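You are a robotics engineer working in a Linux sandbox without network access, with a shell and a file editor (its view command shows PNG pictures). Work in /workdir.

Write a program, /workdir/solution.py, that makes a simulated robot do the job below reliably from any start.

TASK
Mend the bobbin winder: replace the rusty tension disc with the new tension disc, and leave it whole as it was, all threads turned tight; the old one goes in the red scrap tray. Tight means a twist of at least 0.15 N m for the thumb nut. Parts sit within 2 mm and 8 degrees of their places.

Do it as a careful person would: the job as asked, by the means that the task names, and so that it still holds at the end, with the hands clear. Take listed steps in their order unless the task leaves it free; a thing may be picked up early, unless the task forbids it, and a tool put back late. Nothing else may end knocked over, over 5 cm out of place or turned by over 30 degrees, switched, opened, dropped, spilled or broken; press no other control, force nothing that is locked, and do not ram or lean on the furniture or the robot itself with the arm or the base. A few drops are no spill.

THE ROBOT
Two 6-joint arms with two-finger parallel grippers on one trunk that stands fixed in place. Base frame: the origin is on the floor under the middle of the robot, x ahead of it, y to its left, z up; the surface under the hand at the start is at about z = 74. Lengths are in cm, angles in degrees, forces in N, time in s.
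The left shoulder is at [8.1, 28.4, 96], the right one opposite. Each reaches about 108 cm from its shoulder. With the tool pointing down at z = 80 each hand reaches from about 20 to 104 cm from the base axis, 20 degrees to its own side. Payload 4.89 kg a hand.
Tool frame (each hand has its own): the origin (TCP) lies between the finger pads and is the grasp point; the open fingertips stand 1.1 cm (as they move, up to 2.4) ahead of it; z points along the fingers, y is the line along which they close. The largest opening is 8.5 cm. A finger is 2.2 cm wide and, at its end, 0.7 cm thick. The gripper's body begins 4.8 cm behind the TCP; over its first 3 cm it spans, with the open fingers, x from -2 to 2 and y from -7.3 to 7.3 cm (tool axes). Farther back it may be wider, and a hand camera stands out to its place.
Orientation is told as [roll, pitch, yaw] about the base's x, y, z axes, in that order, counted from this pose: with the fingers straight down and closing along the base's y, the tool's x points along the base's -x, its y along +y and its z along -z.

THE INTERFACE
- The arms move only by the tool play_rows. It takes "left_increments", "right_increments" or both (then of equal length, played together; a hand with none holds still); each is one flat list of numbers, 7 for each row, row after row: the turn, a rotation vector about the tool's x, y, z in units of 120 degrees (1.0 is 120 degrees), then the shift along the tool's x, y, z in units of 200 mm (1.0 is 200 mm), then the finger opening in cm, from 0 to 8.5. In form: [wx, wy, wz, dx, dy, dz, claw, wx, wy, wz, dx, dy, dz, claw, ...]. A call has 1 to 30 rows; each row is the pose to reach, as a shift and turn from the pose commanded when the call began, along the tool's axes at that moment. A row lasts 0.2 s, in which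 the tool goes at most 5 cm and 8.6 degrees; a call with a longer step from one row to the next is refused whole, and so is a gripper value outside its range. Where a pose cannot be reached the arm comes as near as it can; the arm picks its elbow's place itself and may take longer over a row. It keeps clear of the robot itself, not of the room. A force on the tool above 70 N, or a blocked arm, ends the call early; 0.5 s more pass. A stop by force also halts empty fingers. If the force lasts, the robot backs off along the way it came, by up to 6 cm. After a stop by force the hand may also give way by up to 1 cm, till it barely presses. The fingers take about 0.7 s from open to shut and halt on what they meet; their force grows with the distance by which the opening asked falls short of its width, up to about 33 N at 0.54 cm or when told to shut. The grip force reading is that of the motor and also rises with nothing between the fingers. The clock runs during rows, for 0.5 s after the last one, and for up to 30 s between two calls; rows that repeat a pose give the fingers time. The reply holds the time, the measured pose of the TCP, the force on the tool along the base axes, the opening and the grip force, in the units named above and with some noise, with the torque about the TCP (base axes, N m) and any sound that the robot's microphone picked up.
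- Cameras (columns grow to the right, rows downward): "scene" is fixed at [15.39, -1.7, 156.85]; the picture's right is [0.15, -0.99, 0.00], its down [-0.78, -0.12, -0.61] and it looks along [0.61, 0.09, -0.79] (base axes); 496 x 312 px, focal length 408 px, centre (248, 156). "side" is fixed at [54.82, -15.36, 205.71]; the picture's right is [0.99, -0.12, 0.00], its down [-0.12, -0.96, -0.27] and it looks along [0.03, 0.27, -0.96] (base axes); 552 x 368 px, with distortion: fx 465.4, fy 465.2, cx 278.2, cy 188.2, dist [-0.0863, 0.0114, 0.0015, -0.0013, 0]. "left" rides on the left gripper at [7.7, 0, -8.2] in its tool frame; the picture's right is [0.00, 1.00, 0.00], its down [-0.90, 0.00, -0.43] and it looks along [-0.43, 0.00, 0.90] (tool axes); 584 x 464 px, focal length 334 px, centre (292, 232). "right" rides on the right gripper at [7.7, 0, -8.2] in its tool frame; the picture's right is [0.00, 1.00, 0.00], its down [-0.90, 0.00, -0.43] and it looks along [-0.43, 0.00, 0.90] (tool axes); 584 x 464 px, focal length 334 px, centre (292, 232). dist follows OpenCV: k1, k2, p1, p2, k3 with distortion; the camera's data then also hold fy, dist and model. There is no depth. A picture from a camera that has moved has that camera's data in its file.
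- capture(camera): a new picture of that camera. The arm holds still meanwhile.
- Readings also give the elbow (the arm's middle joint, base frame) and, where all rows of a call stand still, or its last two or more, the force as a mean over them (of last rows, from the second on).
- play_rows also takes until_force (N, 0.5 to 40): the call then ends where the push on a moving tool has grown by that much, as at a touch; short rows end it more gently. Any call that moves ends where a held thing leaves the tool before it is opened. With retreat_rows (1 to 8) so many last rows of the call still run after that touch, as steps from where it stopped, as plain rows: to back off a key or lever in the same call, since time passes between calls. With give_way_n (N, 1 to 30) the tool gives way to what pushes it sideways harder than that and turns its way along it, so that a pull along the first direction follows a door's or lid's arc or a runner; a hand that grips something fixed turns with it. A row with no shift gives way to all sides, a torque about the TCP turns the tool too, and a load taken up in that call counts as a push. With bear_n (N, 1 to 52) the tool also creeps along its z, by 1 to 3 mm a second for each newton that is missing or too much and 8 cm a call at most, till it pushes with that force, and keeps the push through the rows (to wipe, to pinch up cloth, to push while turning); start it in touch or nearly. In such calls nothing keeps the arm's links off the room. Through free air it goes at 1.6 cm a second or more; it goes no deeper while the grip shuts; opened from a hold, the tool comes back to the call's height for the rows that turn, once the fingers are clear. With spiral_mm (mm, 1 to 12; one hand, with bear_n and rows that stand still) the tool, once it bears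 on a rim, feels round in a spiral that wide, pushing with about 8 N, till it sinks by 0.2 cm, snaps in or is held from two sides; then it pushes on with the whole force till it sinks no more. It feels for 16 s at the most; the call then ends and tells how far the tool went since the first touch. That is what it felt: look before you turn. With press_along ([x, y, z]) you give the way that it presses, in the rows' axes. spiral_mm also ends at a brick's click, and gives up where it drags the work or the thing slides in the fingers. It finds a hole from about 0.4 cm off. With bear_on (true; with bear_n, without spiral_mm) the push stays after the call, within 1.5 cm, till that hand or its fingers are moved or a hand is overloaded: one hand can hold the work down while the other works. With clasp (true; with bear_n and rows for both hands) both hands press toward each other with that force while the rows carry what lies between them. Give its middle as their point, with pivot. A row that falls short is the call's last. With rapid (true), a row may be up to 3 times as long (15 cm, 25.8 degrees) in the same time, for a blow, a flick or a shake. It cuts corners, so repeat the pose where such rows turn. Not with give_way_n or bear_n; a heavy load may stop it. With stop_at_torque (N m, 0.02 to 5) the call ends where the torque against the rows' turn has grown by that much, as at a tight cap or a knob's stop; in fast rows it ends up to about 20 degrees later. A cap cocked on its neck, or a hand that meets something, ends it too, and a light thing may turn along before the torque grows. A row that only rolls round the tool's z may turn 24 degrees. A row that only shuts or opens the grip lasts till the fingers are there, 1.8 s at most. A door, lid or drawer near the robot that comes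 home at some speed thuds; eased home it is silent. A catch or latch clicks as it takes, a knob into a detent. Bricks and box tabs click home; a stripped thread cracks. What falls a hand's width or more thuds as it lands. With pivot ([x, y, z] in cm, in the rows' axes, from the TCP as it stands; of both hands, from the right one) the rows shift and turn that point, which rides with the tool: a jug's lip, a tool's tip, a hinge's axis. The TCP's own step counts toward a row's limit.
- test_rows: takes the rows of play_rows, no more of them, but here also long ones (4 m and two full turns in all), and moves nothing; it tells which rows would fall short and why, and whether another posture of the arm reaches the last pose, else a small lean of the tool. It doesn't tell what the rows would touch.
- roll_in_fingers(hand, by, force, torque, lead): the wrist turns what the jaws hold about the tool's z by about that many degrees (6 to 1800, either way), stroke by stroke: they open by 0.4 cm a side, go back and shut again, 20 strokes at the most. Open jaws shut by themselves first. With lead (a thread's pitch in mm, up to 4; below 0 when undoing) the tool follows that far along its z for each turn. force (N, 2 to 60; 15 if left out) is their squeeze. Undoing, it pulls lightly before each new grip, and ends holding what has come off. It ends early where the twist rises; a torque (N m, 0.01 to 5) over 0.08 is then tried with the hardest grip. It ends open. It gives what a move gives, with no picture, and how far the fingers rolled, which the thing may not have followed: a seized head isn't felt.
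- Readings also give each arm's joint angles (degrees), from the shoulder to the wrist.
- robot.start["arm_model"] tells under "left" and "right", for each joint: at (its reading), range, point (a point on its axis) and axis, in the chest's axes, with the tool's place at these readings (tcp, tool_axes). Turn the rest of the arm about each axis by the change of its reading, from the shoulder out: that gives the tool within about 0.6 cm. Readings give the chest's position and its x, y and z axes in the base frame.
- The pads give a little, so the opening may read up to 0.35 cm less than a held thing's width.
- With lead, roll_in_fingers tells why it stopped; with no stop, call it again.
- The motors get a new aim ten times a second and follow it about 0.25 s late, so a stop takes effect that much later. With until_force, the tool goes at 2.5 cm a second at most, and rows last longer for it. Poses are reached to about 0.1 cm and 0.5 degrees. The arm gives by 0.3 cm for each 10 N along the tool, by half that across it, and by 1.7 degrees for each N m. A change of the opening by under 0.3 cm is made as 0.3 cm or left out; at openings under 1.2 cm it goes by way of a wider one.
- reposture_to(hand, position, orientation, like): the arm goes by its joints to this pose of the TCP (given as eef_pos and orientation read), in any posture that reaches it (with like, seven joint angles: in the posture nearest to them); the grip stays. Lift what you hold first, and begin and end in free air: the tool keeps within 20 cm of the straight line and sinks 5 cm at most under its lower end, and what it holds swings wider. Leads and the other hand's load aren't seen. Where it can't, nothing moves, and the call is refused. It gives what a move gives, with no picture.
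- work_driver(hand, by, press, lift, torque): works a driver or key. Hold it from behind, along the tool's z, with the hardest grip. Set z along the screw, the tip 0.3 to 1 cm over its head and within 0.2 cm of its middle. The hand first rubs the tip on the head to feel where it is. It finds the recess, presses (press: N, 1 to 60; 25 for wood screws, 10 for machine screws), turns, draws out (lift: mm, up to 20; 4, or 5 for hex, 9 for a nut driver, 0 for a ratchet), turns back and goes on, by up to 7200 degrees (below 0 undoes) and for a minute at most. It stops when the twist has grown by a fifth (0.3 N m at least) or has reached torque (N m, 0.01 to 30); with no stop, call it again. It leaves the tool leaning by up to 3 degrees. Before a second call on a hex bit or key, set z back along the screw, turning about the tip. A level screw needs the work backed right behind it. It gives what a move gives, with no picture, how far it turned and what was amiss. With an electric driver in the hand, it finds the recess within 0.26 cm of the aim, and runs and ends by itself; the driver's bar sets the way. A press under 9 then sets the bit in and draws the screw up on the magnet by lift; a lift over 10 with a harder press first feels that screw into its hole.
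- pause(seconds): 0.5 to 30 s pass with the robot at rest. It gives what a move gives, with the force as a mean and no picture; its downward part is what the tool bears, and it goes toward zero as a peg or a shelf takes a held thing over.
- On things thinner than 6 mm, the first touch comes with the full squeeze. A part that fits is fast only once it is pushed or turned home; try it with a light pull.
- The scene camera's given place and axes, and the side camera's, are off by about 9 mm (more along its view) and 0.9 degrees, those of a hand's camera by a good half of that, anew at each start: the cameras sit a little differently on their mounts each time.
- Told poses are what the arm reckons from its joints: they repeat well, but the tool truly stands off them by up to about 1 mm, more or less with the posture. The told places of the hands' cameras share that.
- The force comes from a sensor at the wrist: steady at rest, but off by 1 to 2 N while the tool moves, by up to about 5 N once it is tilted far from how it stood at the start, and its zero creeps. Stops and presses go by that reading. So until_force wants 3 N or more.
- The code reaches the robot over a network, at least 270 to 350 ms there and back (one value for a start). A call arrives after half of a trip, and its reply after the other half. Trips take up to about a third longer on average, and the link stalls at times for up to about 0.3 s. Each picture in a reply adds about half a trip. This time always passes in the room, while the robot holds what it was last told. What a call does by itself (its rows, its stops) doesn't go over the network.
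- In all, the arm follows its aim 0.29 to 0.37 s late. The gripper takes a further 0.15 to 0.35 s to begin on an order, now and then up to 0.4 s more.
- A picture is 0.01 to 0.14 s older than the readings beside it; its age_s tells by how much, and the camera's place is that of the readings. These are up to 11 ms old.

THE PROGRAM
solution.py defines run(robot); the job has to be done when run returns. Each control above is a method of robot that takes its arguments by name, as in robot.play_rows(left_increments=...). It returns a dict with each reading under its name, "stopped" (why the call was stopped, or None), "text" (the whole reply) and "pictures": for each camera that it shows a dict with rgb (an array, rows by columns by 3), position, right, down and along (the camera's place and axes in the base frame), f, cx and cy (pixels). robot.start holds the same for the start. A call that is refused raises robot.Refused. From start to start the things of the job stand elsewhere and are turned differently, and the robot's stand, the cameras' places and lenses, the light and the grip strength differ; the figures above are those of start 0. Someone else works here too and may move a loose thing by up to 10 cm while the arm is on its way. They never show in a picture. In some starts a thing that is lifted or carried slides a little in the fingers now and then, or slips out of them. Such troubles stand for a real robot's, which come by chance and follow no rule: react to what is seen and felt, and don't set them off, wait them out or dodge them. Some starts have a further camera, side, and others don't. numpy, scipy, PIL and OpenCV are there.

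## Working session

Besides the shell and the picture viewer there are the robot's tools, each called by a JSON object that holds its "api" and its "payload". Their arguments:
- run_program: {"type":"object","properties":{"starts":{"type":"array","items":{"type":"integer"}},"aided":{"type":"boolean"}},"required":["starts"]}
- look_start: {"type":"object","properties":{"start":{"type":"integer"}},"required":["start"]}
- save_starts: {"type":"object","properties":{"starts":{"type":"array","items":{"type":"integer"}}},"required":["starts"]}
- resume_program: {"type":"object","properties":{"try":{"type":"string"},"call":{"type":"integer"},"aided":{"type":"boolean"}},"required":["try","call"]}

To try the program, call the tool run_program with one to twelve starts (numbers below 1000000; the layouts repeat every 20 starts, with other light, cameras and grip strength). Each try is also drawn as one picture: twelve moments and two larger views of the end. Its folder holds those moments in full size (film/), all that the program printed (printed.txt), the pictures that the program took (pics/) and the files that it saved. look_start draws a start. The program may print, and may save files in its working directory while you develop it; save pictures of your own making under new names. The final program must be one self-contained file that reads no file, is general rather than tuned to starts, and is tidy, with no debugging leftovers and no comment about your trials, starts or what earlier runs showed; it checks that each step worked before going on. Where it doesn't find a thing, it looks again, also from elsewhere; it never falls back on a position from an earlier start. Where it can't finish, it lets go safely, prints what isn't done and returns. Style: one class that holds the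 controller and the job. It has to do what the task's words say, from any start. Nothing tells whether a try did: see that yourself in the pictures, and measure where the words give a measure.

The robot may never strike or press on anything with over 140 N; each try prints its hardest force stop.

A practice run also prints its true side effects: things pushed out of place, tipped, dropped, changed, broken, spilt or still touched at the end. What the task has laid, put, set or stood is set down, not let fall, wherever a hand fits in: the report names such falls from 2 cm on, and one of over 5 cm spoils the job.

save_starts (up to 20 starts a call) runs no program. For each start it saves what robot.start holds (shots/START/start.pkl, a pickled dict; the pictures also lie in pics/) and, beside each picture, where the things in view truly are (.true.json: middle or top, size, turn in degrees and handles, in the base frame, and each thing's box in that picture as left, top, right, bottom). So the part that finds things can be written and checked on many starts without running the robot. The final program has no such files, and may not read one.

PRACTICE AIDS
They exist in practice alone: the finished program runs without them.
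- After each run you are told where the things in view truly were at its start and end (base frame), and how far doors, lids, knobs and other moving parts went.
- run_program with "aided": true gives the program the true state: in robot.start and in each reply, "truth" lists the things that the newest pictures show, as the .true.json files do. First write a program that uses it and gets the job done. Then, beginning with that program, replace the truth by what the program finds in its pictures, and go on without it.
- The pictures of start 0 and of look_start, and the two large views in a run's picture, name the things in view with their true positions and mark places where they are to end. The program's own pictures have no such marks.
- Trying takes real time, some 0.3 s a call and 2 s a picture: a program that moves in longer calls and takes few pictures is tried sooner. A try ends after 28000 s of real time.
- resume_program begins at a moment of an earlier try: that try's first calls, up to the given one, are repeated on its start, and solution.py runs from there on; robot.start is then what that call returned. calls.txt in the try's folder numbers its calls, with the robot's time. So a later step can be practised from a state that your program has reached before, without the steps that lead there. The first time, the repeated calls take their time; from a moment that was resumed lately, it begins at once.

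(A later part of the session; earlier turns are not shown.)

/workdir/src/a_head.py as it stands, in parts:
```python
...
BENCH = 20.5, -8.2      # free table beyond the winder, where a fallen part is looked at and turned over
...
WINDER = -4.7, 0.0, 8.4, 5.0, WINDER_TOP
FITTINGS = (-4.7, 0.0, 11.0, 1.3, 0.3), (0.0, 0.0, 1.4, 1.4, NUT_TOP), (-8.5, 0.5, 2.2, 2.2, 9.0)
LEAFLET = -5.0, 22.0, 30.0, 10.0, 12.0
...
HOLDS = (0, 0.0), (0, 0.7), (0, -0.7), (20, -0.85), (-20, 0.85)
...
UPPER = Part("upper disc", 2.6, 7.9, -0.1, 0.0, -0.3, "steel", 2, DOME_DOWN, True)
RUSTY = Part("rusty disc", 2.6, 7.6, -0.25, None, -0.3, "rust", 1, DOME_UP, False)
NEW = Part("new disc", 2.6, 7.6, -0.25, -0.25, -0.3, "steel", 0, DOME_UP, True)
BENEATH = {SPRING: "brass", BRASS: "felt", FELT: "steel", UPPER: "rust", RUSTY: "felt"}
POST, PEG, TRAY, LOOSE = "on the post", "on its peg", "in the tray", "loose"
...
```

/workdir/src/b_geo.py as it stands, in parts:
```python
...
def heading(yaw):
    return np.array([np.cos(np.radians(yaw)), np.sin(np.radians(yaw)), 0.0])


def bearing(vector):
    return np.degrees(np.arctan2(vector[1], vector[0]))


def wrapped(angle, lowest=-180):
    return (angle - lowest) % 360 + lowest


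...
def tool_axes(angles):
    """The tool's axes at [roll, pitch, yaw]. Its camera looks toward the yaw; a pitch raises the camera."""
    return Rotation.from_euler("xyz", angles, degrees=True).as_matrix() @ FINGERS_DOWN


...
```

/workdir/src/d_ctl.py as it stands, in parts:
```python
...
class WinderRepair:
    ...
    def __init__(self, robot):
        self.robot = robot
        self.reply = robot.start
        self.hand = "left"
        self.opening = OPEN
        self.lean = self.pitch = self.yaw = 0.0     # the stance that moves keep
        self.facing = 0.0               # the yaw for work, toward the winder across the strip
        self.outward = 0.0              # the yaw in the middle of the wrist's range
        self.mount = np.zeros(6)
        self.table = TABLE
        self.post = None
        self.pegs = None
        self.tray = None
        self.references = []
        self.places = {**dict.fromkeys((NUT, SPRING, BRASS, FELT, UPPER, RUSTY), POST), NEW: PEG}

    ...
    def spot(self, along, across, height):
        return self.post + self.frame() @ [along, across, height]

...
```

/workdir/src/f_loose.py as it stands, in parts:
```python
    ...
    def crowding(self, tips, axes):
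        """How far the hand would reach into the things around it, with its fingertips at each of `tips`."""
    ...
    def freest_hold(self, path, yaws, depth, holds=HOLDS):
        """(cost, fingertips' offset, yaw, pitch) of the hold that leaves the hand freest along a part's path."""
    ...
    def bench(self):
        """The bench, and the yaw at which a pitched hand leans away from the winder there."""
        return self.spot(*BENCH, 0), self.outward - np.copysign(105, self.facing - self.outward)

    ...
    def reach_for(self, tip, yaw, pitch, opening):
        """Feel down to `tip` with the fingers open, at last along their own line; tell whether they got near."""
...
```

```bash
cd /workdir && cat src/f_loose.py src/g_main.py dev/tail_final.py dev/tail_full.py dev/tail_loose.py dev/final.sh dev/build.sh dev/ev2.sh
```

```text
    # ---- parts that have slipped from the fingers

    def tops(self, points, boxes=()):
        """The height of the table, the strip, the winder or one of `boxes` under each point."""
        local = self.local(points)
        strip = *self.local(self.pegs.mean(axis=0))[:2], 18.5, 2.2, STRIP_TOP
        return self.table + np.max([box[4] * np.all(np.abs(local[..., :2] - box[:2]) < box[2:4], axis=-1)
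                                    for box in (strip, WINDER, *boxes)], axis=0)

    def taken_pegs(self):
        return [part.peg for part, place in self.places.items() if place == PEG]

    def crowding(self, tips, axes):
        """How far the hand would reach into the things around it, with its fingertips at each of `tips`."""
        boxes = [*FITTINGS, LEAFLET]
        for k, peg in enumerate(self.local(self.pegs)):
            radius = 1.5 if k in self.taken_pegs() else 0.8
            boxes.append((*peg[:2], radius, radius, SHOULDER + 1.4))
        if self.tray is not None:
            boxes.append((*self.local(self.tray)[:2], 5.5, 5.5, TRAY_RIM))
        hand = [(x, side * y, -height) for left, right, near, far, height in HAND for side in (-1, 1)
                for x in np.linspace(left, right, 8) for y in np.linspace(near, far, 6)]
        points = tips[:, None] + np.array(hand) @ axes.T
        return np.clip(self.tops(points, boxes) - points[..., 2], 0, 1).sum()

    def freest_hold(self, path, yaws, depth, holds=HOLDS):
        """(cost, fingertips' offset, yaw, pitch) of the hold that leaves the hand freest along a part's path."""
        options = []
        for yaw in wrapped(np.array(yaws), self.outward - 180):
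            for pitch, aside in holds if abs(yaw - self.outward) < 140 else ():
                axes = tool_axes([0, pitch, yaw])
                offset = axes @ [aside, 0, depth]
                bother = abs(aside) + abs(pitch) / 20 + abs(yaw - self.facing) / 500
                options.append((self.crowding(path + offset, axes) + bother, offset, yaw, pitch))
        return min(options, key=lambda option: option[0])

    def bench(self):
        """The bench, and the yaw at which a pitched hand leans away from the winder there."""
        return self.spot(*BENCH, 0), self.outward - np.copysign(105, self.facing - self.outward)

    def search(self, hint):
        """Places to look at: the hint, then wherever something small has turned up since the start."""
        if hint is not None:
            yield hint
        grid = grid_about(self.spot(3, -3, 0), 48, 0.15)
        grid[..., 2] = self.tops(grid) + 0.5
        hidden = [(self.spot(0, 0, height), 1.6) for height in np.arange(7.5, NUT_TOP + 1)]
        hidden += [(self.pegs[k] + 0.5 * UP, 1.8) for k in (NEW.peg, *self.taken_pegs())]
        for _ in range(2):
            self.travel(self.spot(0, LANE, 20))
            self.fingers(0)
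            spots = np.sort([new_spots(before, after, grid, hidden)
                             for before, after in zip(self.references, self.look_round())], axis=0)
            yield from peaks(spots[-2] + 0.3 * spots[-1], grid, 4, 0.06)

    def close_views(self, place):
        """Views of a place from three sides, between the open fingers."""
        along, across = np.clip(self.local(place)[:2], [-30, -30], [23, 4])
        stand = self.spot(along, across, 6 if along > 16 and across < 0 else NUT_TOP + 2.5)
        self.travel(stand, self.facing - 55)
        self.fingers(OPEN)
        views = []
        for turn in (-55, 15, 85):
            self.yaw = self.facing + turn
            self.go(stand)
            views.append(self.look())
        return views

    def find_loose(self, part, hint):
        """The middle of a loose part's widest band, the way that its upper side points, and the point below it."""
        for place in self.search(hint):
            views = self.close_views(place)
            floors = set(self.tops(grid_about(place, 1.0, 1.0)).ravel())
            fits = [(*fit_pose(views, part.body, place, floor), floor) for floor in floors]
            score, middle, axis, floor = max(fits, key=lambda fit: fit[0])
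            inside = middle + 0.7 * np.vstack(tipped(part.body, axis))[None]
            parked = any(np.linalg.norm(middle - self.pegs[k]) < 1.3 for k in self.taken_pegs())
            self.found(part, place, views, score, middle, axis, [tint_at(view, inside) for view in views])
            if score > 1.25 and not parked and any(tint_at(view, inside) == part.tint for view in views):
                return middle, axis, at_height(middle, floor)
        raise RuntimeError(f"the {part.name} has slipped away and was not found")

    def reach_for(self, tip, yaw, pitch, opening):
        """Feel down to `tip` with the fingers open, at last along their own line; tell whether they got near."""
        start = tip + 0.8 * UP - 5 * tool_axes([0, pitch, yaw])[:, 2]
        self.travel(at_height(start, self.table + NUT_TOP + 3), yaw, pitch)
        self.fingers(opening)
        if not (self.lower(start, 0.5) and self.lower(tip + 0.8 * UP, 0.3)):
            return False
        self.settle(tip + 0.8 * UP, 0.05, 0.3, 3)
        self.lower(tip - 0.15 * UP, 0.12, 3)
        return True

    def grip_loose(self, part, tip, yaw, pitch):
        """Grip a loose part and lift it a little; give the fingertips' place at the grip, or None."""
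        if self.reach_for(tip, yaw, pitch, part.width + 1.0):
            self.fingers(part.width - 0.6)
        self.note("loose grip " + part.name, tip)
        gripped = self.tip()
        if self.holds(part) and self.lift(part, gripped[2] + 3):
            return gripped
        self.release(part)
        self.go(self.tip() + 3 * UP, 1.0)
        return None

    def pinch(self, part, foot, band, yaw):
        """Grip a part with the lower corners of the pitched fingers, which reach even a rim on the table."""
        across = tool_axes([0, PITCH_UP, yaw])[:, 0]
        return self.grip_loose(part, foot - min(0.1 + band, 0.4) * heading(yaw) + FINGER_SIDE * across, yaw, PITCH_UP)

    def lay_down(self, part, place):
        """Set the held part on the table with the hand in its stance; give that place."""
        if self.go(place + 4 * UP):
            self.lower(place - 0.3 * UP, 0.15, 3)
        self.note("laid " + part.name, place)
        self.release(part)
        self.go(self.tip() + 4 * UP, 1.0)
        return place

    def slide(self, part, foot):
        """Draw a disc toward the bench between the open fingers, by the freest way; give where it should be."""
        along, across, height = self.local(foot)
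        ways = []
        for detour, goal in enumerate((BENCH, (BENCH[0], across), (along, BENCH[1]))):
            path = np.linspace(foot, self.spot(*goal, height), 30)
            if np.linalg.norm(path[-1] - foot) > 1.5:
                course = bearing(path[-1] - foot)
                cost, offset, yaw, _ = self.freest_hold(path, (course - 90, course + 90), 0.0, HOLDS[:3])
                ways.append((cost + 5 * detour, offset, yaw, path[-1]))
        _, offset, yaw, goal = min(ways, key=lambda way: way[0])
        if self.reach_for(foot + offset, yaw, 0, part.width + 0.7):
            self.move(at_height(goal + offset, self.tip()[2] - 0.05), 0.5, until_force=12)
        self.note("slid " + part.name, goal)
        end = self.tip() - offset
        self.go(self.tip() + 3 * UP, 1.0)
        return end

    def perch(self, part, offset):
        """Pass a pinched disc onto the spare peg and take it from there with the hand upright."""
        spare = part._replace(peg=PEG_COUNT - 1)
        entry = self.pegs[spare.peg] + PIN * UP + offset
        threaded = self.go(entry + 2 * UP) and self.thread(spare, entry, PIN + 0.4, 0.3)
        if self.holds(part) and not threaded:
            self.go(entry + 2 * UP)
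            self.lay_down(part, self.bench()[0] + offset)
            return False
        self.release(part)
        self.go(entry + 3 * UP, 1.0)
        return self.take_from_peg(spare)

    def pick_up(self, part):
        """Find a loose part, turn it the right way up and take it; give the fingertips' height over its foot."""
        bench, bench_yaw = self.bench()
        hint = None
        for _ in range(16):
            middle, axis, foot = self.find_loose(part, hint)
            hint, tilt = middle, tilt_of(axis)
            flat = not 30 < tilt < 150
            band = depth_below(part.body, np.sign(axis[2]) * UP if flat else axis)
            rim_down = band < 0.1
            to_turn = not flat or (part.sided and tilt > 90)
            turn_yaw = bench_yaw if flat else wrapped(bearing(axis), bench_yaw - 180)
            at_bench = np.linalg.norm(foot - bench) < 3
            if to_turn and at_bench and abs(turn_yaw - bench_yaw) < 20:
                if self.pinch(part, foot, band, turn_yaw) is not None:
                    self.yaw, self.pitch = bench_yaw, max(PITCH_UP - tilt, PITCH_DOWN)
                    hint = self.lay_down(part, bench)
            elif rim_down and at_bench:
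                gripped = self.pinch(part, foot, band, bench_yaw)
                if gripped is not None and self.perch(part, gripped - foot):
                    return part.bite
            elif rim_down:
                hint = self.slide(part, foot)
            else:
                yaws = np.arange(0, 360, 10) if flat else (turn_yaw, turn_yaw + 180)
                _, offset, yaw, pitch = self.freest_hold(middle[None], yaws, min(middle[2] - foot[2], 0.5))
                gripped = self.grip_loose(part, middle + offset, yaw, pitch)
                if gripped is None:
                    continue
                square = np.linalg.norm(offset[:2]) < 0.1 and min(tilt, 180 - tilt) < 9
                if square and not to_turn and (at_bench or not part.sided):
                    return gripped[2] - foot[2]
                if self.travel(bench + 4 * UP, wrapped(yaw + bench_yaw - turn_yaw, self.outward - 180), pitch):
                    hint = self.lay_down(part, bench)
        raise RuntimeError(f"the {part.name} could not be picked up again")

    # ---- the job

    def locate(self, part, goal):
        """Where a part is after something went wrong with it."""
        self.note("failed: locate " + part.name, self.tip())
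        if self.holds(part):
            self.set_down()
            return LOOSE
        if goal == TRAY and self.lies_in_tray(part):
            return TRAY
        for place, grip in ((POST, self.grip_on_post), (PEG, self.grip_on_peg)):
            if place in (self.places[part], goal):
                found = grip(part)
                self.release(part)
                if found:
                    return place
        return LOOSE

    def bring(self, part, goal):
        """Move a part to its goal, however often it slips; a loose one goes by way of its peg."""
        for _ in range(8):
            stage = PEG if self.places[part] == LOOSE and goal == POST else goal
            bite = self.pick(part)
            arrived = bite is not None and self.put(part, bite, stage)
            self.places[part] = stage if arrived else self.locate(part, stage)
            if self.places[part] == goal:
                return
        raise RuntimeError(f"the {part.name} could not be put {goal}")

    def tighten(self):
        """Run the nut down its thread; tell whether it is tight, and as low as it was at first."""
        self.travel(self.spot(0, 0, NUT_TOP + 2))
        self.release(NUT)
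        self.lower(self.spot(0, 0, NUT.foot + NUT.give))
        for turn in range(12):
            self.roll(max(THREAD - turn * LEAD, 0), 360, force=15, torque=TIGHT)
            tight = self.said("torque asked")
            if tight:
                break
        self.travel(self.spot(0, 0, NUT_TOP + 3))
        self.fingers(0)
        top = self.feel_height(self.spot(0, 0, NUT_TOP + 1.5), 2.0)
        self.note(f"nut top {top - self.table - NUT_TOP:.2f}", self.tip())
        return tight and abs(top - self.table - NUT_TOP) < 0.18

    def mend(self):
        middle, along = self.rough_strip()
        self.choose_hand(middle)
        self.survey(*self.overview(middle, along))
        self.references = list(self.look_round())
        self.tray = self.tray_in(self.references)
        for part in (NUT, SPRING, BRASS, FELT, UPPER):
            self.bring(part, PEG)
        self.bring(RUSTY, TRAY)
        for part in (NEW, UPPER, FELT, BRASS, SPRING, NUT):
            self.bring(part, POST)
        for _ in range(2):
            if self.tighten():
                return
            self.bring(NUT, PEG)
            self.bring(NUT, POST)
        if not self.tighten():
            raise RuntimeError("the thumb nut does not run down tight")

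    def withdraw(self):
        """Set down whatever is held, and leave the open hand high over the table."""
        if self.post is not None:
            if self.gap() > 1.0 and self.reading("grip_force") > 8:
                self.set_down()
            self.travel(self.spot(0, LANE, 25))
        self.fingers(OPEN)

    def report(self, trouble):
        print(f"Not done: {trouble}.")
        for part, place in self.places.items():
            print(f"The {part.name} was last {place}.")


def run(robot):
    job = WinderRepair(robot)
    for stage in (job.mend, job.withdraw):
        try:
            stage()
        except (RuntimeError, robot.Refused) as trouble:
            job.report(trouble)


import json
class Dev(WinderRepair):
    log = []
    def note(self, tag, tip):
        e = self.axes().T @ (self.tip() - tip)
        print(f"{self.reply['t']:.0f} {tag}: e {e[0]:+.2f} {e[1]:+.2f} up {-e[2]:+.2f} F {self.reading('wrist_force').round(0)} gap {self.gap()} yaw {self.reading('orientation')[2]:.0f} {(self.reply['stopped'] or '')[:110 if 'as much as' not in (self.reply['stopped'] or '') else 17]}")
        for k in self.reply:
            if 'sound' in k and self.reply[k]: print('  SOUND', self.reply['t'], self.reply[k])
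    def snap(self, tag):
        r = self.robot.capture(camera=self.hand)
        self.things = [t for t in r.get('truth') or [] if 'centre' in t]
        self.log.append(dict(tag=tag, pos=r['pictures'][self.hand]['position'].tolist() if hasattr(r['pictures'][self.hand]['position'], 'tolist') else r['pictures'][self.hand]['position'],
                             tip=self.tip().tolist(), axes=self.axes().tolist(), gap=self.gap(), truth=self.things, t=r.get('t')))
        json.dump(dict(mount=self.mount.tolist(), nut=self.spot(0, 0, NUT_TOP).tolist(), pegs=self.pegs.tolist(), yaw=float(self.facing), log=self.log), open('log.json', 'w'))
        near = [t for t in self.things if np.linalg.norm((t['centre'] - self.tip())[:2]) < 3]
        print('    see', tag, [(t['name'][:5], t['centre'][2], t['tilt']) for t in near])
    def found(self, part, place, views, score, middle, axis, tints):
        import pickle
        T = [t for t in self.robot.capture(camera=self.hand).get('truth') or [] if 'centre' in t and np.linalg.norm(t['centre'] - middle) < 2.5]
        self.nfound = getattr(self, 'nfound', 0) + 1
        pickle.dump(dict(part=part.name, place=place, views=views, score=score, middle=middle, axis=axis, truth=T, post=self.post, pegs=self.pegs), open(f'found{self.nfound:02}.pkl', 'wb'))
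        print(f"{self.reply['t']:.0f} found#{self.nfound} {part.name}: {self.local(middle).round(1)} tilt {tilt_of(axis):.0f} az {wrapped(bearing(axis) - self.facing):.0f} s {score:.2f} {''.join(t[0] for t in tints)}", [(t['name'][:5], t['tilt']) for t in T])
    def play(self, steps, **o):
        ok = super().play(steps, **o)
        if not ok and 'by as much as was asked' not in self.reply['stopped']: print('  STOP', self.reply['t'], self.tip().round(1), self.gap(), self.reply['stopped'][:200])
        for k in self.reply:
            if 'sound' in k and self.reply[k]: print('  SOUND', self.reply['t'], self.reply[k])
        return ok


def run(robot):
    import builtins, sys
    out = open('full.txt', 'w'); real = builtins.print
    def quiet(*a): real(*a, file=out, flush=True)
    globals()['print'] = quiet
    job = Dev(robot)
    try:
        job.mend(); job.withdraw(); job.snap('end'); real('done', job.reply['t'])
    except RuntimeError as e:
        real('FAILED', job.reply['t'], e); job.snap('failed'); job.picture('scene')


import json
class Dev(WinderRepair):
    log = []
    def note(self, tag, tip):
        e = self.axes().T @ (self.tip() - tip)
        print(f"{self.reply['t']:.0f} {tag}: e {e[0]:+.2f} {e[1]:+.2f} up {-e[2]:+.2f} F {self.reading('wrist_force').round(0)} gap {self.gap()} yaw {self.reading('orientation')[2]:.0f} {(self.reply['stopped'] or '')[:110 if 'as much as' not in (self.reply['stopped'] or '') else 17]}")
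        for k in self.reply:
            if 'sound' in k and self.reply[k]: print('  SOUND', self.reply['t'], self.reply[k])
    def snap(self, tag):
        r = self.robot.capture(camera=self.hand)
        self.things = [t for t in r.get('truth') or [] if 'centre' in t]
        self.log.append(dict(tag=tag, pos=r['pictures'][self.hand]['position'].tolist() if hasattr(r['pictures'][self.hand]['position'], 'tolist') else r['pictures'][self.hand]['position'],
                             tip=self.tip().tolist(), axes=self.axes().tolist(), gap=self.gap(), truth=self.things, t=r.get('t')))
        json.dump(dict(mount=self.mount.tolist(), nut=self.spot(0, 0, NUT_TOP).tolist(), pegs=self.pegs.tolist(), yaw=float(self.facing), log=self.log), open('log.json', 'w'))
        near = [t for t in self.things if np.linalg.norm((t['centre'] - self.tip())[:2]) < 3]
        print('    see', tag, [(t['name'][:5], t['centre'][2], t['tilt']) for t in near])
    def found(self, part, place, views, score, middle, axis, tints):
        import pickle
        T = [t for t in self.robot.capture(camera=self.hand).get('truth') or [] if 'centre' in t and np.linalg.norm(t['centre'] - middle) < 2.5]
        self.nfound = getattr(self, 'nfound', 0) + 1
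        pickle.dump(dict(part=part.name, place=place, views=views, score=score, middle=middle, axis=axis, truth=T, post=self.post, pegs=self.pegs), open(f'found{self.nfound:02}.pkl', 'wb'))
        print(f"{self.reply['t']:.0f} found#{self.nfound} {part.name}: {self.local(middle).round(1)} tilt {tilt_of(axis):.0f} az {wrapped(bearing(axis) - self.facing):.0f} s {score:.2f} {''.join(t[0] for t in tints)}", [(t['name'][:5], t['tilt']) for t in T])
    def play(self, steps, **o):
        ok = super().play(steps, **o)
        if not ok and 'by as much as was asked' not in self.reply['stopped']: print('  STOP', self.reply['t'], self.tip().round(1), self.gap(), self.reply['stopped'][:200])
        for k in self.reply:
            if 'sound' in k and self.reply[k]: print('  SOUND', self.reply['t'], self.reply[k])
        return ok



    def carry(self, part, bite, goal):
        self.done = getattr(self, 'done', set())
        if not hasattr(self, 'rng'): self.rng = np.random.default_rng(int(abs(self.mount[0]) * 1e6))
        if part in self.done or self.places[part] == LOOSE or part.name.split()[0] not in DROP: return super().carry(part, bite, goal)
        return self.lose(part)
    def put_in_tray(self, part):
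        if part in self.done or 'rusty' not in DROP: return super().put_in_tray(part)
        return self.lose(part)
    def lose(self, part):
        self.done.add(part); r = self.rng
        zones = [(10, 0), (12, -7), (16, -16), (-2, -8), (-10, -8), (-3, -2), (-5, -19), (-12, -13), (7, -13), (0, -5), (5, -8)]
        a, c = zones[r.integers(len(zones))] + r.uniform(-1, 1, 2)
        pitch = r.choice([0, 30, 55]) if part.sided and part.width < 2.55 else 0
        h = 13 if abs(c) < 7 and -15 < a < 6 else r.uniform(3.5, 6) + (4 if pitch else 0)
        if pitch and (a < 8 or c > -3): h = 14
        self.travel(self.spot(a, c, h), self.facing + (135 if pitch else 0), pitch)
        self.fingers(4.5); self.travel(self.spot(0, LANE, 16))
        print('DROP', part.name, round(a), round(c), round(h), pitch)
        return False

DROP = 'thumb spring brass felt upper rusty new'

def run(robot):
    import builtins, sys
    out = open('full.txt', 'w'); real = builtins.print
    def quiet(*a): real(*a, file=out, flush=True)
    globals()['print'] = quiet
    job = Dev(robot)
    try:
        job.mend(); job.withdraw(); job.snap('end'); real('done', job.reply['t'])
    except RuntimeError as e:
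        real('FAILED', job.reply['t'], e); job.snap('failed'); job.picture('scene')
cd /workdir; cat src/*.py dev/tail_final.py | grep -v 'self\.found(\|self\.note(\|self\.snap(' > solution.py; python3 -m py_compile solution.py
cd /workdir; cat src/*.py $1 > solution.py; python3 -m py_compile solution.py
for d in runs/$1_start${2:-*}; do echo "== $d"; grep -E "fail|STOP|SOUND|found|loose|laid|slid|blocked|on peg [na]|nut top|DROP" $d/full.txt | grep -v "see blocked" | grep -v "it sank\|failed: locate" | sed 's/; the commanded.*//; s/stopped in row//' | cut -c1-${3:-125}; done
```

```bash
cd /workdir && python3 - <<'EOF'
import re
p='src/a_head.py'; s=open(p).read()
s=s.replace("FITTINGS = (-4.7, 0.0, 11.0, 1.3, 0.3),","FITTINGS = (-4.7, 0.0, 12.0, 1.3, 0.8),")
s=s.replace('BENEATH = {','DISCS = UPPER, RUSTY, NEW\nBENEATH = {')
open(p,'w').write(s)

p='src/d_ctl.py'; s=open(p).read()
s=s.replace("        self.references = []\n","        self.references = []            # views of the workplace as it was at first\n        self.tried = []                 # the holds that have been tried on a loose part\n")
open(p,'w').write(s)

p='src/f_loose.py'; s=open(p).read()
a=s.index("    def freest_hold("); b=s.index("    def bench(")
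s=s[:a]+'''    def freest_hold(self, ways, depth, holds=HOLDS):
        """(path's end, fingertips' offset, yaw, pitch) of the hold that leaves the hand freest.

        `ways` are (a part's path, the yaws to hold it at), the best first. A hold that was tried counts as worse.
        """
        options = []
        for rank, (path, yaws) in enumerate(ways):
            for yaw in wrapped(np.array(yaws), self.outward - 180):
                for pitch, aside in holds if abs(yaw - self.outward) < 140 else ():
                    axes = tool_axes([0, pitch, yaw])
                    offset = axes @ [aside, 0, depth]
                    mark = np.r_[path[0] + offset, path[-1] / 4, heading(2 * yaw)]
                    repeats = sum(np.linalg.norm(mark - old) < 0.6 for old in self.tried)
                    bother = 4 * repeats + 2 * rank + abs(aside) + abs(pitch) / 20 + abs(yaw - self.facing) / 500
                    options.append((self.crowding(path + offset, axes) + bother, mark, path[-1], offset, yaw, pitch))
        _, mark, *hold = min(options, key=lambda option: option[0])
        self.tried.append(mark)
        return hold

'''+s[b:]
old=s[s.index("        ways = []\n        for detour"):s.index("        if self.reach_for(foot + offset, yaw, 0")]
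s=s.replace(old,'''        ends = [self.spot(*end, height) for end in (BENCH, (BENCH[0], across), (along, BENCH[1]))]
        ways = [(np.linspace(foot, end, 30), bearing(end - foot) + np.array([-90, 90]))
                for end in ends if np.linalg.norm(end - foot) > 1.5]
        goal, offset, yaw, _ = self.freest_hold(ways, 0.0, HOLDS[:3])
''')
s=s.replace("        hint = None\n        for _ in range(16):","        hint, self.tried = None, []\n        for _ in range(24):")
s=s.replace("            rim_down = band < 0.1\n","")
s=s.replace("            elif rim_down and at_bench:","            elif flat and at_bench and part in DISCS:")
s=s.replace("            elif rim_down:\n","            elif band < 0.1:\n")
s=s.replace("self.freest_hold(middle[None], yaws, min(middle[2] - foot[2], 0.5))","self.freest_hold([(middle[None], yaws)], min(middle[2] - foot[2], 0.5))")
open(p,'w').write(s)
EOF
sed -n 28,56p src/f_loose.py; sed -n 118,190p src/f_loose.py; sh dev/build.sh dev/tail_loose.py; echo built
```

```text
        """(path's end, fingertips' offset, yaw, pitch) of the hold that leaves the hand freest.

        `ways` are (a part's path, the yaws to hold it at), the best first. A hold that was tried counts as worse.
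        """
        options = []
        for rank, (path, yaws) in enumerate(ways):
            for yaw in wrapped(np.array(yaws), self.outward - 180):
                for pitch, aside in holds if abs(yaw - self.outward) < 140 else ():
                    axes = tool_axes([0, pitch, yaw])
                    offset = axes @ [aside, 0, depth]
                    mark = np.r_[path[0] + offset, path[-1] / 4, heading(2 * yaw)]
                    repeats = sum(np.linalg.norm(mark - old) < 0.6 for old in self.tried)
                    bother = 4 * repeats + 2 * rank + abs(aside) + abs(pitch) / 20 + abs(yaw - self.facing) / 500
                    options.append((self.crowding(path + offset, axes) + bother, mark, path[-1], offset, yaw, pitch))
        _, mark, *hold = min(options, key=lambda option: option[0])
        self.tried.append(mark)
        return hold

    def bench(self):
        """The bench, and the yaw at which a pitched hand leans away from the winder there."""
        return self.spot(*BENCH, 0), self.outward - np.copysign(105, self.facing - self.outward)

    def search(self, hint):
        """Places to look at: the hint, then wherever something small has turned up since the start."""
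        if hint is not None:
            yield hint
        grid = grid_about(self.spot(3, -3, 0), 48, 0.15)
        grid[..., 2] = self.tops(grid) + 0.5
        hidden = [(self.spot(0, 0, height), 1.6) for height in np.arange(7.5, NUT_TOP + 1)]
        return self.grip_loose(part, foot - min(0.1 + band, 0.4) * heading(yaw) + FINGER_SIDE * across, yaw, PITCH_UP)

    def lay_down(self, part, place):
        """Set the held part on the table with the hand in its stance; give that place."""
        if self.go(place + 4 * UP):
            self.lower(place - 0.3 * UP, 0.15, 3)
        self.note("laid " + part.name, place)
        self.release(part)
        self.go(self.tip() + 4 * UP, 1.0)
        return place

    def slide(self, part, foot):
        """Draw a disc toward the bench between the open fingers, by the freest way; give where it should be."""
        along, across, height = self.local(foot)
        ends = [self.spot(*end, height) for end in (BENCH, (BENCH[0], across), (along, BENCH[1]))]
        ways = [(np.linspace(foot, end, 30), bearing(end - foot) + np.array([-90, 90]))
                for end in ends if np.linalg.norm(end - foot) > 1.5]
        goal, offset, yaw, _ = self.freest_hold(ways, 0.0, HOLDS[:3])
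        if self.reach_for(foot + offset, yaw, 0, part.width + 0.7):
            self.move(at_height(goal + offset, self.tip()[2] - 0.05), 0.5, until_force=12)
        self.note("slid " + part.name, goal)
        end = self.tip() - offset
        self.go(self.tip() + 3 * UP, 1.0)
        return end

    def perch(self, part, offset):
        """Pass a pinched disc onto the spare peg and take it from there with the hand upright."""
        spare = part._replace(peg=PEG_COUNT - 1)
        entry = self.pegs[spare.peg] + PIN * UP + offset
        threaded = self.go(entry + 2 * UP) and self.thread(spare, entry, PIN + 0.4, 0.3)
        if self.holds(part) and not threaded:
            self.go(entry + 2 * UP)
            self.lay_down(part, self.bench()[0] + offset)
            return False
        self.release(part)
        self.go(entry + 3 * UP, 1.0)
        return self.take_from_peg(spare)

    def pick_up(self, part):
        """Find a loose part, turn it the right way up and take it; give the fingertips' height over its foot."""
        bench, bench_yaw = self.bench()
        hint, self.tried = None, []
        for _ in range(24):
            middle, axis, foot = self.find_loose(part, hint)
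            hint, tilt = middle, tilt_of(axis)
            flat = not 30 < tilt < 150
            band = depth_below(part.body, np.sign(axis[2]) * UP if flat else axis)
            to_turn = not flat or (part.sided and tilt > 90)
            turn_yaw = bench_yaw if flat else wrapped(bearing(axis), bench_yaw - 180)
            at_bench = np.linalg.norm(foot - bench) < 3
            if to_turn and at_bench and abs(turn_yaw - bench_yaw) < 20:
                if self.pinch(part, foot, band, turn_yaw) is not None:
                    self.yaw, self.pitch = bench_yaw, max(PITCH_UP - tilt, PITCH_DOWN)
                    hint = self.lay_down(part, bench)
            elif flat and at_bench and part in DISCS:
                gripped = self.pinch(part, foot, band, bench_yaw)
                if gripped is not None and self.perch(part, gripped - foot):
                    return part.bite
            elif band < 0.1:
                hint = self.slide(part, foot)
            else:
                yaws = np.arange(0, 360, 10) if flat else (turn_yaw, turn_yaw + 180)
                _, offset, yaw, pitch = self.freest_hold([(middle[None], yaws)], min(middle[2] - foot[2], 0.5))
                gripped = self.grip_loose(part, middle + offset, yaw, pitch)
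                if gripped is None:
                    continue
                square = np.linalg.norm(offset[:2]) < 0.1 and min(tilt, 180 - tilt) < 9
                if square and not to_turn and (at_bench or not part.sided):
                    return gripped[2] - foot[2]
                if self.travel(bench + 4 * UP, wrapped(yaw + bench_yaw - turn_yaw, self.outward - 180), pitch):
                    hint = self.lay_down(part, bench)
        raise RuntimeError(f"the {part.name} could not be picked up again")
built
```

{"api": "run_program", "payload": {"starts": [1,2,6,8,10,12,15,19], "aided": true}}

```text
start 1: the program ran to its end; ended at 452 s after 136 calls; force stops 0; side effects: mend nut on the floor; picture: runs/037_start1/film.png
truly, at the start (base frame, cm): tension disc middle [48.6, 5.5, 75.9], turned -135.0 degrees; tension disc middle [73.4, 11.2, 82.0], turned -135.0 degrees; brass washer middle [73.4, 11.2, 82.8], turned -135.0 degrees; tension spring middle [73.4, 11.2, 83.7], turned -135.0 degrees; thumb nut middle [73.4, 11.2, 85.1], turned -135.0 degrees; rusty tension disc middle [73.4, 11.2, 81.7], turned -135.0 degrees; red scrap tray top [53.3, -2.9, 74.4], turned -38.0 degrees; scrap tray middle [53.3, -2.9, 75.2], turned -128.0 degrees; winder leaflet middle [87.7, -8.3, 87.3], turned -130.0 degrees
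truly, at the end (base frame, cm): tension disc middle [48.6, 5.5, 75.9], turned -135.0 degrees; tension disc middle [73.4, 11.2, 82.0], turned -135.0 degrees; brass washer middle [73.4, 11.2, 82.8], turned -135.0 degrees; tension spring middle [73.4, 11.2, 83.7], turned -135.0 degrees; thumb nut middle [-86.1, 374.5, 1.2], turned 112.0 degrees; rusty tension disc middle [73.4, 11.2, 81.7], turned -135.0 degrees; red scrap tray top [53.3, -2.9, 74.4], turned -38.0 degrees
FAILED 449.6 the thumb nut has slipped away and was not found

start 2: the program ran to its end; ended at 448 s after 136 calls; force stops 0; side effects: mend nut on the floor; picture: runs/037_start2/film.png
truly, at the start (base frame, cm): tension disc middle [38.2, -20.5, 75.9], turned 180.0 degrees; tension disc middle [59.8, -34.0, 82.0], turned 180.0 degrees; brass washer middle [59.8, -34.0, 82.8], turned 180.0 degrees; tension spring middle [59.8, -34.0, 83.7], turned 180.0 degrees; thumb nut middle [59.8, -34.0, 85.1], turned 180.0 degrees; rusty tension disc middle [59.8, -34.0, 81.7], turned 180.0 degrees; red scrap tray top [33.3, -37.9, 74.4], turned -79.0 degrees; winder leaflet middle [58.5, -60.7, 87.3], turned 176.0 degrees; scrap tray middle [33.3, -37.9, 75.2], turned -169.0 degrees
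truly, at the end (base frame, cm): tension disc middle [38.2, -20.5, 75.9], turned 180.0 degrees; tension disc middle [59.8, -34.0, 82.0], turned -180.0 degrees; brass washer middle [59.8, -34.0, 82.8], turned -180.0 degrees; tension spring middle [59.8, -34.0, 83.7], turned -180.0 degrees; thumb nut middle [28.0, -23.6, 1.3], turned -131.0 degrees; rusty tension disc middle [59.8, -34.0, 81.7], turned -180.0 degrees; red scrap tray top [33.3, -37.9, 74.4], turned -79.0 degrees
FAILED 446.0 the thumb nut has slipped away and was not found

start 6: the program ran to its end; ended at 2777 s after 1203 calls; force stops 0; side effects: none; picture: runs/037_start6/film.png
truly, at the start (base frame, cm): tension disc middle [48.6, 5.4, 75.9], turned -135.0 degrees; tension disc middle [73.4, 11.2, 82.0], turned -135.0 degrees; brass washer middle [73.4, 11.2, 82.8], turned -135.0 degrees; tension spring middle [73.4, 11.2, 83.7], turned -135.0 degrees; thumb nut middle [73.4, 11.2, 85.1], turned -135.0 degrees; rusty tension disc middle [73.4, 11.2, 81.7], turned -135.0 degrees; red scrap tray top [57.6, -5.4, 74.4], turned -59.0 degrees; scrap tray middle [57.6, -5.4, 75.2], turned -149.0 degrees; winder leaflet middle [88.3, -12.6, 87.3], turned -139.0 degrees
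truly, at the end (base frame, cm): tension disc middle [73.4, 11.1, 81.7], turned -140.0 degrees; tension disc middle [73.4, 11.1, 82.0], turned -119.0 degrees; brass washer middle [73.4, 11.1, 82.8], turned 124.0 degrees; tension spring middle [73.4, 11.2, 83.7], turned 180.0 degrees; thumb nut middle [73.4, 11.2, 85.1], turned 65.0 degrees; rusty tension disc middle [57.3, -5.5, 74.6], turned -137.0 degrees; red scrap tray top [57.6, -5.4, 74.4], turned -59.0 degrees; scrap tray middle [57.6, -5.4, 75.2], turned -149.0 degrees; winder leaflet middle [88.3, -12.6, 87.3], turned -139.0 degrees
done 2776.5

start 8: the program ran to its end; ended at 1554 s after 650 calls; force stops 0; side effects: none; picture: runs/037_start8/film.png
truly, at the start (base frame, cm): tension disc middle [45.0, 1.9, 75.9], turned -135.0 degrees; tension disc middle [69.9, 7.6, 82.0], turned -135.0 degrees; brass washer middle [69.9, 7.6, 82.8], turned -135.0 degrees; tension spring middle [69.9, 7.6, 83.7], turned -135.0 degrees; thumb nut middle [69.9, 7.6, 85.1], turned -135.0 degrees; rusty tension disc middle [69.9, 7.6, 81.7], turned -135.0 degrees; red scrap tray top [50.8, -4.7, 74.4], turned -45.0 degrees; winder leaflet middle [81.0, -12.5, 87.3], turned -132.0 degrees; scrap tray middle [50.8, -4.7, 75.2], turned -135.0 degrees
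truly, at the end (base frame, cm): tension disc middle [45.0, 1.9, 75.9], turned -135.0 degrees; tension disc middle [69.9, 7.7, 82.0], turned -135.0 degrees; felt washer middle [69.9, 7.7, 82.4], turned -135.0 degrees; brass washer middle [57.0, 5.7, 75.2], turned 135.0 degrees; tension spring middle [62.0, 18.9, 76.4], turned 110.0 degrees; thumb nut middle [65.4, 22.3, 76.4], turned 74.0 degrees; rusty tension disc middle [69.9, 7.7, 81.7], turned -135.0 degrees; red scrap tray top [50.8, -4.7, 74.4], turned -45.0 degrees; scrap tray middle [50.8, -4.7, 75.2], turned -135.0 degrees; winder leaflet middle [81.0, -12.5, 87.3], turned -132.0 degrees
FAILED 1547.1 the brass washer has slipped away and was not found

start 10: the program ran to its end; ended at 1762 s after 790 calls; force stops 0; side effects: none; picture: runs/037_start10/film.png
truly, at the start (base frame, cm): tension disc middle [55.6, 12.5, 75.9], turned -135.0 degrees; tension disc middle [80.5, 18.2, 82.0], turned -135.0 degrees; brass washer middle [80.5, 18.2, 82.8], turned -135.0 degrees; tension spring middle [80.5, 18.2, 83.7], turned -135.0 degrees; thumb nut middle [80.5, 18.2, 85.1], turned -135.0 degrees; rusty tension disc middle [80.5, 18.2, 81.7], turned -135.0 degrees; red scrap tray top [64.6, -0.3, 74.4], turned -33.0 degrees; scrap tray middle [64.6, -0.3, 75.2], turned -123.0 degrees
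truly, at the end (base frame, cm): felt washer middle [80.4, 18.2, 81.4], turned -135.0 degrees; tension disc middle [55.6, 12.5, 75.9], turned -135.0 degrees; tension disc middle [62.3, 19.3, 75.8], turned -129.0 degrees; felt washer middle [65.8, 22.6, 75.9], turned -129.0 degrees; brass washer middle [69.2, 26.0, 75.9], turned -131.0 degrees; tension spring middle [72.5, 29.4, 76.4], turned -10.0 degrees; thumb nut middle [76.0, 32.8, 76.4], turned -71.0 degrees; rusty tension disc middle [76.2, 33.2, 77.3], turned -135.0 degrees; red scrap tray top [64.6, -0.3, 74.4], turned -33.0 degrees; scrap tray middle [64.6, -0.3, 75.2], turned -123.0 degrees; winder leaflet middle [91.9, -7.7, 87.3], turned -129.0 degrees
FAILED 1755.1 the rusty disc has slipped away and was not found

start 12: the program ran to its end; ended at 3388 s after 1408 calls; force stops 0; side effects: none; picture: runs/037_start12/film.png
truly, at the start (base frame, cm): tension disc middle [48.2, -25.5, 75.9], turned 180.0 degrees; tension disc middle [69.8, -39.0, 82.0], turned 180.0 degrees; brass washer middle [69.8, -39.0, 82.8], turned 180.0 degrees; tension spring middle [69.8, -39.0, 83.7], turned 180.0 degrees; thumb nut middle [69.8, -39.0, 85.1], turned 180.0 degrees; rusty tension disc middle [69.8, -39.0, 81.7], turned 180.0 degrees; red scrap tray top [46.6, -36.8, 74.4], turned -106.0 degrees; winder leaflet middle [62.8, -64.5, 87.3], turned 161.0 degrees; scrap tray middle [46.6, -36.8, 75.2], turned 164.0 degrees
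truly, at the end (base frame, cm): 
done 3387.1

start 15: the program ran to its end; ended at 3456 s after 1522 calls; force stops 0; side effects: none; picture: runs/037_start15/film.png
truly, at the start (base frame, cm): tension disc middle [45.0, 1.9, 75.9], turned -135.0 degrees; tension disc middle [69.9, 7.6, 82.0], turned -135.0 degrees; brass washer middle [69.9, 7.6, 82.8], turned -135.0 degrees; tension spring middle [69.9, 7.6, 83.7], turned -135.0 degrees; thumb nut middle [69.9, 7.6, 85.1], turned -135.0 degrees; rusty tension disc middle [69.9, 7.6, 81.7], turned -135.0 degrees; red scrap tray top [59.7, -12.9, 74.4], turned -16.0 degrees; scrap tray middle [59.7, -12.9, 75.2], turned -106.0 degrees
truly, at the end (base frame, cm): felt washer middle [69.9, 7.7, 81.4], turned -135.0 degrees; tension disc middle [65.8, 14.6, 74.2], turned -136.0 degrees; tension disc middle [51.8, 8.7, 75.8], turned -135.0 degrees; felt washer middle [55.1, 12.1, 75.9], turned -140.0 degrees; brass washer middle [58.6, 15.5, 75.9], turned -140.0 degrees; tension spring middle [62.0, 19.0, 76.4], turned -21.0 degrees; thumb nut middle [65.4, 22.3, 76.4], turned -55.0 degrees; rusty tension disc middle [59.4, -13.0, 74.6], turned -119.0 degrees; red scrap tray top [59.7, -12.9, 74.4], turned -16.0 degrees; scrap tray middle [59.7, -12.9, 75.2], turned -106.0 degrees; winder leaflet middle [89.6, 0.4, 87.3], turned -135.0 degrees
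FAILED 3454.4 the new disc could not be picked up again

start 19: the program ran to its end; ended at 2876 s after 1185 calls; force stops 0; side effects: none; picture: runs/037_start19/film.png
truly, at the start (base frame, cm): tension disc middle [48.2, -25.5, 75.9], turned 180.0 degrees; tension disc middle [69.8, -39.0, 82.0], turned 180.0 degrees; brass washer middle [69.8, -39.0, 82.8], turned 180.0 degrees; tension spring middle [69.8, -39.0, 83.7], turned 180.0 degrees; thumb nut middle [69.8, -39.0, 85.1], turned 180.0 degrees; rusty tension disc middle [69.8, -39.0, 81.7], turned 180.0 degrees; red scrap tray top [46.8, -42.0, 74.4], turned -99.0 degrees; scrap tray middle [46.8, -42.0, 75.2], turned 171.0 degrees; winder leaflet middle [67.7, -61.5, 87.3], turned 175.0 degrees
truly, at the end (base frame, cm): tension disc middle [48.2, -25.5, 75.9], turned 180.0 degrees; tension disc middle [77.4, -25.2, 77.2], turned -156.0 degrees; brass washer middle [67.3, -25.5, 75.9], turned 162.0 degrees; tension spring middle [72.1, -25.6, 76.4], turned 46.0 degrees; thumb nut middle [77.0, -25.5, 76.4], turned -146.0 degrees; rusty tension disc middle [69.8, -39.0, 81.8], turned -179.0 degrees; red scrap tray top [46.8, -42.0, 74.4], turned -99.0 degrees; winder leaflet middle [67.7, -61.5, 87.3], turned 175.0 degrees; scrap tray middle [46.8, -42.0, 75.2], turned 171.0 degrees; plastic bobbin middle [115.5, -52.0, 74.4], turned 172.0 degrees
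FAILED 2874.8 the upper disc could not be picked up again
```

```bash
cd /workdir; sh dev/ev2.sh 037 '[128]' 150; sh dev/ev2.sh 037 10 150
```

```text
== runs/037_start1
DROP thumb nut 8 -14 14 30
    see failed []
== runs/037_start2
DROP thumb nut 6 -14 14 55
    see failed []
== runs/037_start8
DROP thumb nut 5 -7 14 30
435 found#1 thumb nut: [ 6.2 -8.5  0.7] tilt 164 az -169 s 2.67 sss [('thumb', 180)]
465 loose grip thumb nut: e +0.06 -0.02 up -0.13 F [1. 0. 1.] gap 2.47 yaw -40 
485 laid thumb nut: e +0.02 +0.02 up +0.05 F [1. 1. 0.] gap 2.47 yaw -40  3 
506 found#2 thumb nut: [20.6 -8.1  0.6] tilt 180 az 45 s 2.87 sss [('thumb', 180)]
539 loose grip thumb nut: e +0.01 -0.01 up +0.08 F [1. 0. 3.] gap 2.47 yaw 87 
554 laid thumb nut: e -0.34 +0.04 up +0.57 F [-0.  1.  0.] gap 2.47 yaw 87  3 
579 found#3 thumb nut: [21.2 -8.4  1.4] tilt 90 az 130 s 2.66 sss [('thumb', 90)]
612 loose grip thumb nut: e +0.02 -0.03 up +0.05 F [2. 0. 7.] gap 2.47 yaw 85 
627 laid thumb nut: e -0.18 +0.03 up +0.41 F [0. 0. 1.] gap 2.47 yaw 88  3 
652 found#4 thumb nut: [20.3 -8.   1. ] tilt 0 az 45 s 2.74 sss [('thumb', 0)]
678 loose grip thumb nut: e +0.01 +0.00 up -0.12 F [0. 0. 0.] gap 2.47 yaw -40 
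DROP spring 12 -7 5 0
825 found#5 spring: [15.4 -5.4  1.4] tilt 150 az -114 s 1.88 sss []
850 loose grip spring: e +0.01 +0.01 up -0.14 F [-0. -1.  0.] gap 1.85 yaw 21 
870 laid spring: e -0.04 +0.06 up +0.70 F [ 0. -0.  1.] gap 1.85 yaw -93  3 
890 found#6 spring: [20.6 -8.1  1.3] tilt 178 az -135 s 2.05 sss [('tensi', 180)]
921 loose grip spring: e +0.03 -0.03 up +0.06 F [1. 1. 2.] gap 1.8 yaw 88 
937 laid spring: e -0.39 -0.02 up +0.54 F [0. 1. 0.] gap 1.8 yaw 88  3 
962 found#7 spring: [20.8 -8.5  1. ] tilt 99 az 133 s 2.00 sss [('tensi', 104)]
998 loose grip spring: e +0.01 -0.03 up +0.07 F [1. 0. 3.] gap 1.8 yaw 87 
1013 laid spring: e -0.32 -0.04 up +0.55 F [-0.  0.  0.] gap 1.8 yaw 88  3 
1038 found#8 spring: [21.2 -9.1  1. ] tilt 99 az 145 s 1.97 sss [('tensi', 104)]
1073 loose grip spring: e +0.04 -0.01 up +0.03 F [2. 0. 2.] gap 1.85 yaw 100 
1088 laid spring: e -0.33 +0.05 up +0.52 F [0. 1. 0.] gap 1.85 yaw 87  3 
1113 found#9 spring: [21.1 -8.8  1.1] tilt 100 az 137 s 2.02 sss [('tensi', 104)]
1149 loose grip spring: e +0.03 +0.07 up +0.04 F [0. 1. 2.] gap 1.85 yaw 91 
1164 laid spring: e -0.33 +0.01 up +0.57 F [-0.  1.  0.] gap 1.85 yaw 88  3 
1190 found#10 spring: [19.3 -7.1  0.3] tilt 2 az 135 s 2.19 sss [('tensi', 0)]
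1218 loose grip spring: e +0.00 +0.10 up +0.18 F [-0.  0.  4.] gap 1.73 yaw -40 
  STOP 1219.8 [78.7 26.4 76. ] 0.77  7 (left hand): the held thing left the tool
1240 found#11 spring: [19.4 -7.1  0.3] tilt 2 az 45 s 2.32 sss [('tensi', 0)]
1269 loose grip spring: e +0.02 +0.04 up +0.05 F [0. 0. 3.] gap 1.85 yaw -60 
DROP brass washer -10 -8 4 0
1412 found#12 brass washer: [-10.5  -7.7   1.3] tilt 90 az 90 s 2.92 www [('brass', 90)]
1433 found#13 brass washer: [  7.3 -13.5   3. ] tilt 2 az 45 s 2.23 sss [('thumb', 0)]
1455 found#14 brass washer: [  7.2 -13.5   3. ] tilt 2 az -135 s 2.21 sss [('thumb', 0)]
1502 found#15 brass washer: [-10.5  -7.7   1.4] tilt 90 az 90 s 2.95 www [('brass', 90)]
1524 found#16 brass washer: [  7.3 -13.5   3.1] tilt 2 az 135 s 2.27 sss [('thumb', 0)]
1547 found#17 brass washer: [  7.3 -13.5   3. ] tilt 2 az -135 s 2.22 sss [('thumb', 0)]
    see failed [('thumb', 76.4, 0)]
== runs/037_start10
DROP thumb nut -11 -12 4 0
438 found#1 thumb nut: [-12.6  -9.3   1.2] tilt 30 az -160 s 2.42 sss [('thumb', 0)]
467 loose grip thumb nut: e +0.02 +0.02 up -0.12 F [0. 1. 0.] gap 2.48 yaw -25 
488 laid thumb nut: e -0.01 +0.02 up +0.58 F [-0. -0.  0.] gap 2.48 yaw -83  3 
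508 found#2 thumb nut: [20.3 -8.1  1. ] tilt 2 az 45 s 2.75 sss [('thumb', 0)]
537 loose grip thumb nut: e +0.01 -0.05 up -0.20 F [-1.  1.  0.] gap 2.48 yaw -50 
DROP spring 7 -13 14 55
678 found#3 spring: [ 17.9 -24.    0.3] tilt 0 az 45 s 2.33 sss [('tensi', 0)]
711 loose grip spring: e -0.03 +0.05 up +0.04 F [-2.  0.  6.] gap 1.84 yaw -50 
731 laid spring: e -0.05 -0.01 up +0.17 F [-1.  0.  0.] gap 1.79 yaw -50  3 
752 found#4 spring: [20.4 -8.2  0.3] tilt 0 az 45 s 2.34 sss [('tensi', 0)]
782 loose grip spring: e -0.01 +0.04 up +0.04 F [-1.  0.  5.] gap 1.84 yaw -50 
DROP brass washer 9 1 6 0
938 found#5 brass washer: [10.6  1.7  0.4] tilt 2 az -45 s 3.31 bbb [('brass', 0)]
966 loose grip brass washer: e -0.01 -0.00 up +0.01 F [-1.  0.  4.] gap 2.27 yaw -50 
DROP felt washer 5 -8 4 0
1116 found#6 felt washer: [ 4.7 -8.3  0.4] tilt 2 az 45 s 4.03 fff [('felt ', 0)]
1144 loose grip felt washer: e +0.01 -0.04 up +0.05 F [0. 1. 2.] gap 2.0 yaw -50 
DROP upper disc -1 -8 4 0
1288 found#7 upper disc: [-1.4 -8.3  0.5] tilt 0 az 45 s 2.28 sss [('tensi', 0)]
1313 loose grip upper disc: e +0.01 -0.02 up -0.00 F [-1.  0.  2.] gap 2.59 yaw -50 
1334 laid upper disc: e +0.07 +0.05 up +0.01 F [-0.  1. -0.] gap 2.59 yaw -50  3 
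1355 found#8 upper disc: [20.4 -8.3  0.4] tilt 0 az 45 s 1.88 sss [('tensi', 0)]
1392 loose grip upper disc: e +0.04 +0.02 up +0.01 F [-1. -1. -2.] gap 2.56 yaw 96 
DROP rusty disc 8 -14 5 0
1575 found#9 rusty disc: [-12.1 -13.5   2.1] tilt 178 az 45 s 2.41 sss [('tensi', 0)]
1598 found#10 rusty disc: [  5.3 -11.7   2.3] tilt 75 az 0 s 1.53 ssw []
1620 found#11 rusty disc: [  9.5 -16.    2. ] tilt 82 az -4 s 1.49 sws []
1643 found#12 rusty disc: [ -2.5 -13.5   2. ] tilt 35 az -169 s 2.38 bbb [('brass', 0)]
1690 found#13 rusty disc: [  7.4 -11.8   2.1] tilt 70 az 0 s 1.67 wsw [('thumb', 0), ('rusty', 180)]
1711 found#14 rusty disc: [-12.1 -13.5   2. ] tilt 178 az 45 s 2.44 sss [('tensi', 0)]
1732 found#15 rusty disc: [  9.3 -11.7   2.2] tilt 73 az -2 s 1.54 wsw []
1755 found#16 rusty disc: [ -2.4 -13.4   1.9] tilt 18 az 0 s 2.40 bbb [('brass', 0)]
    see failed [('brass', 75.9, 0)]
```

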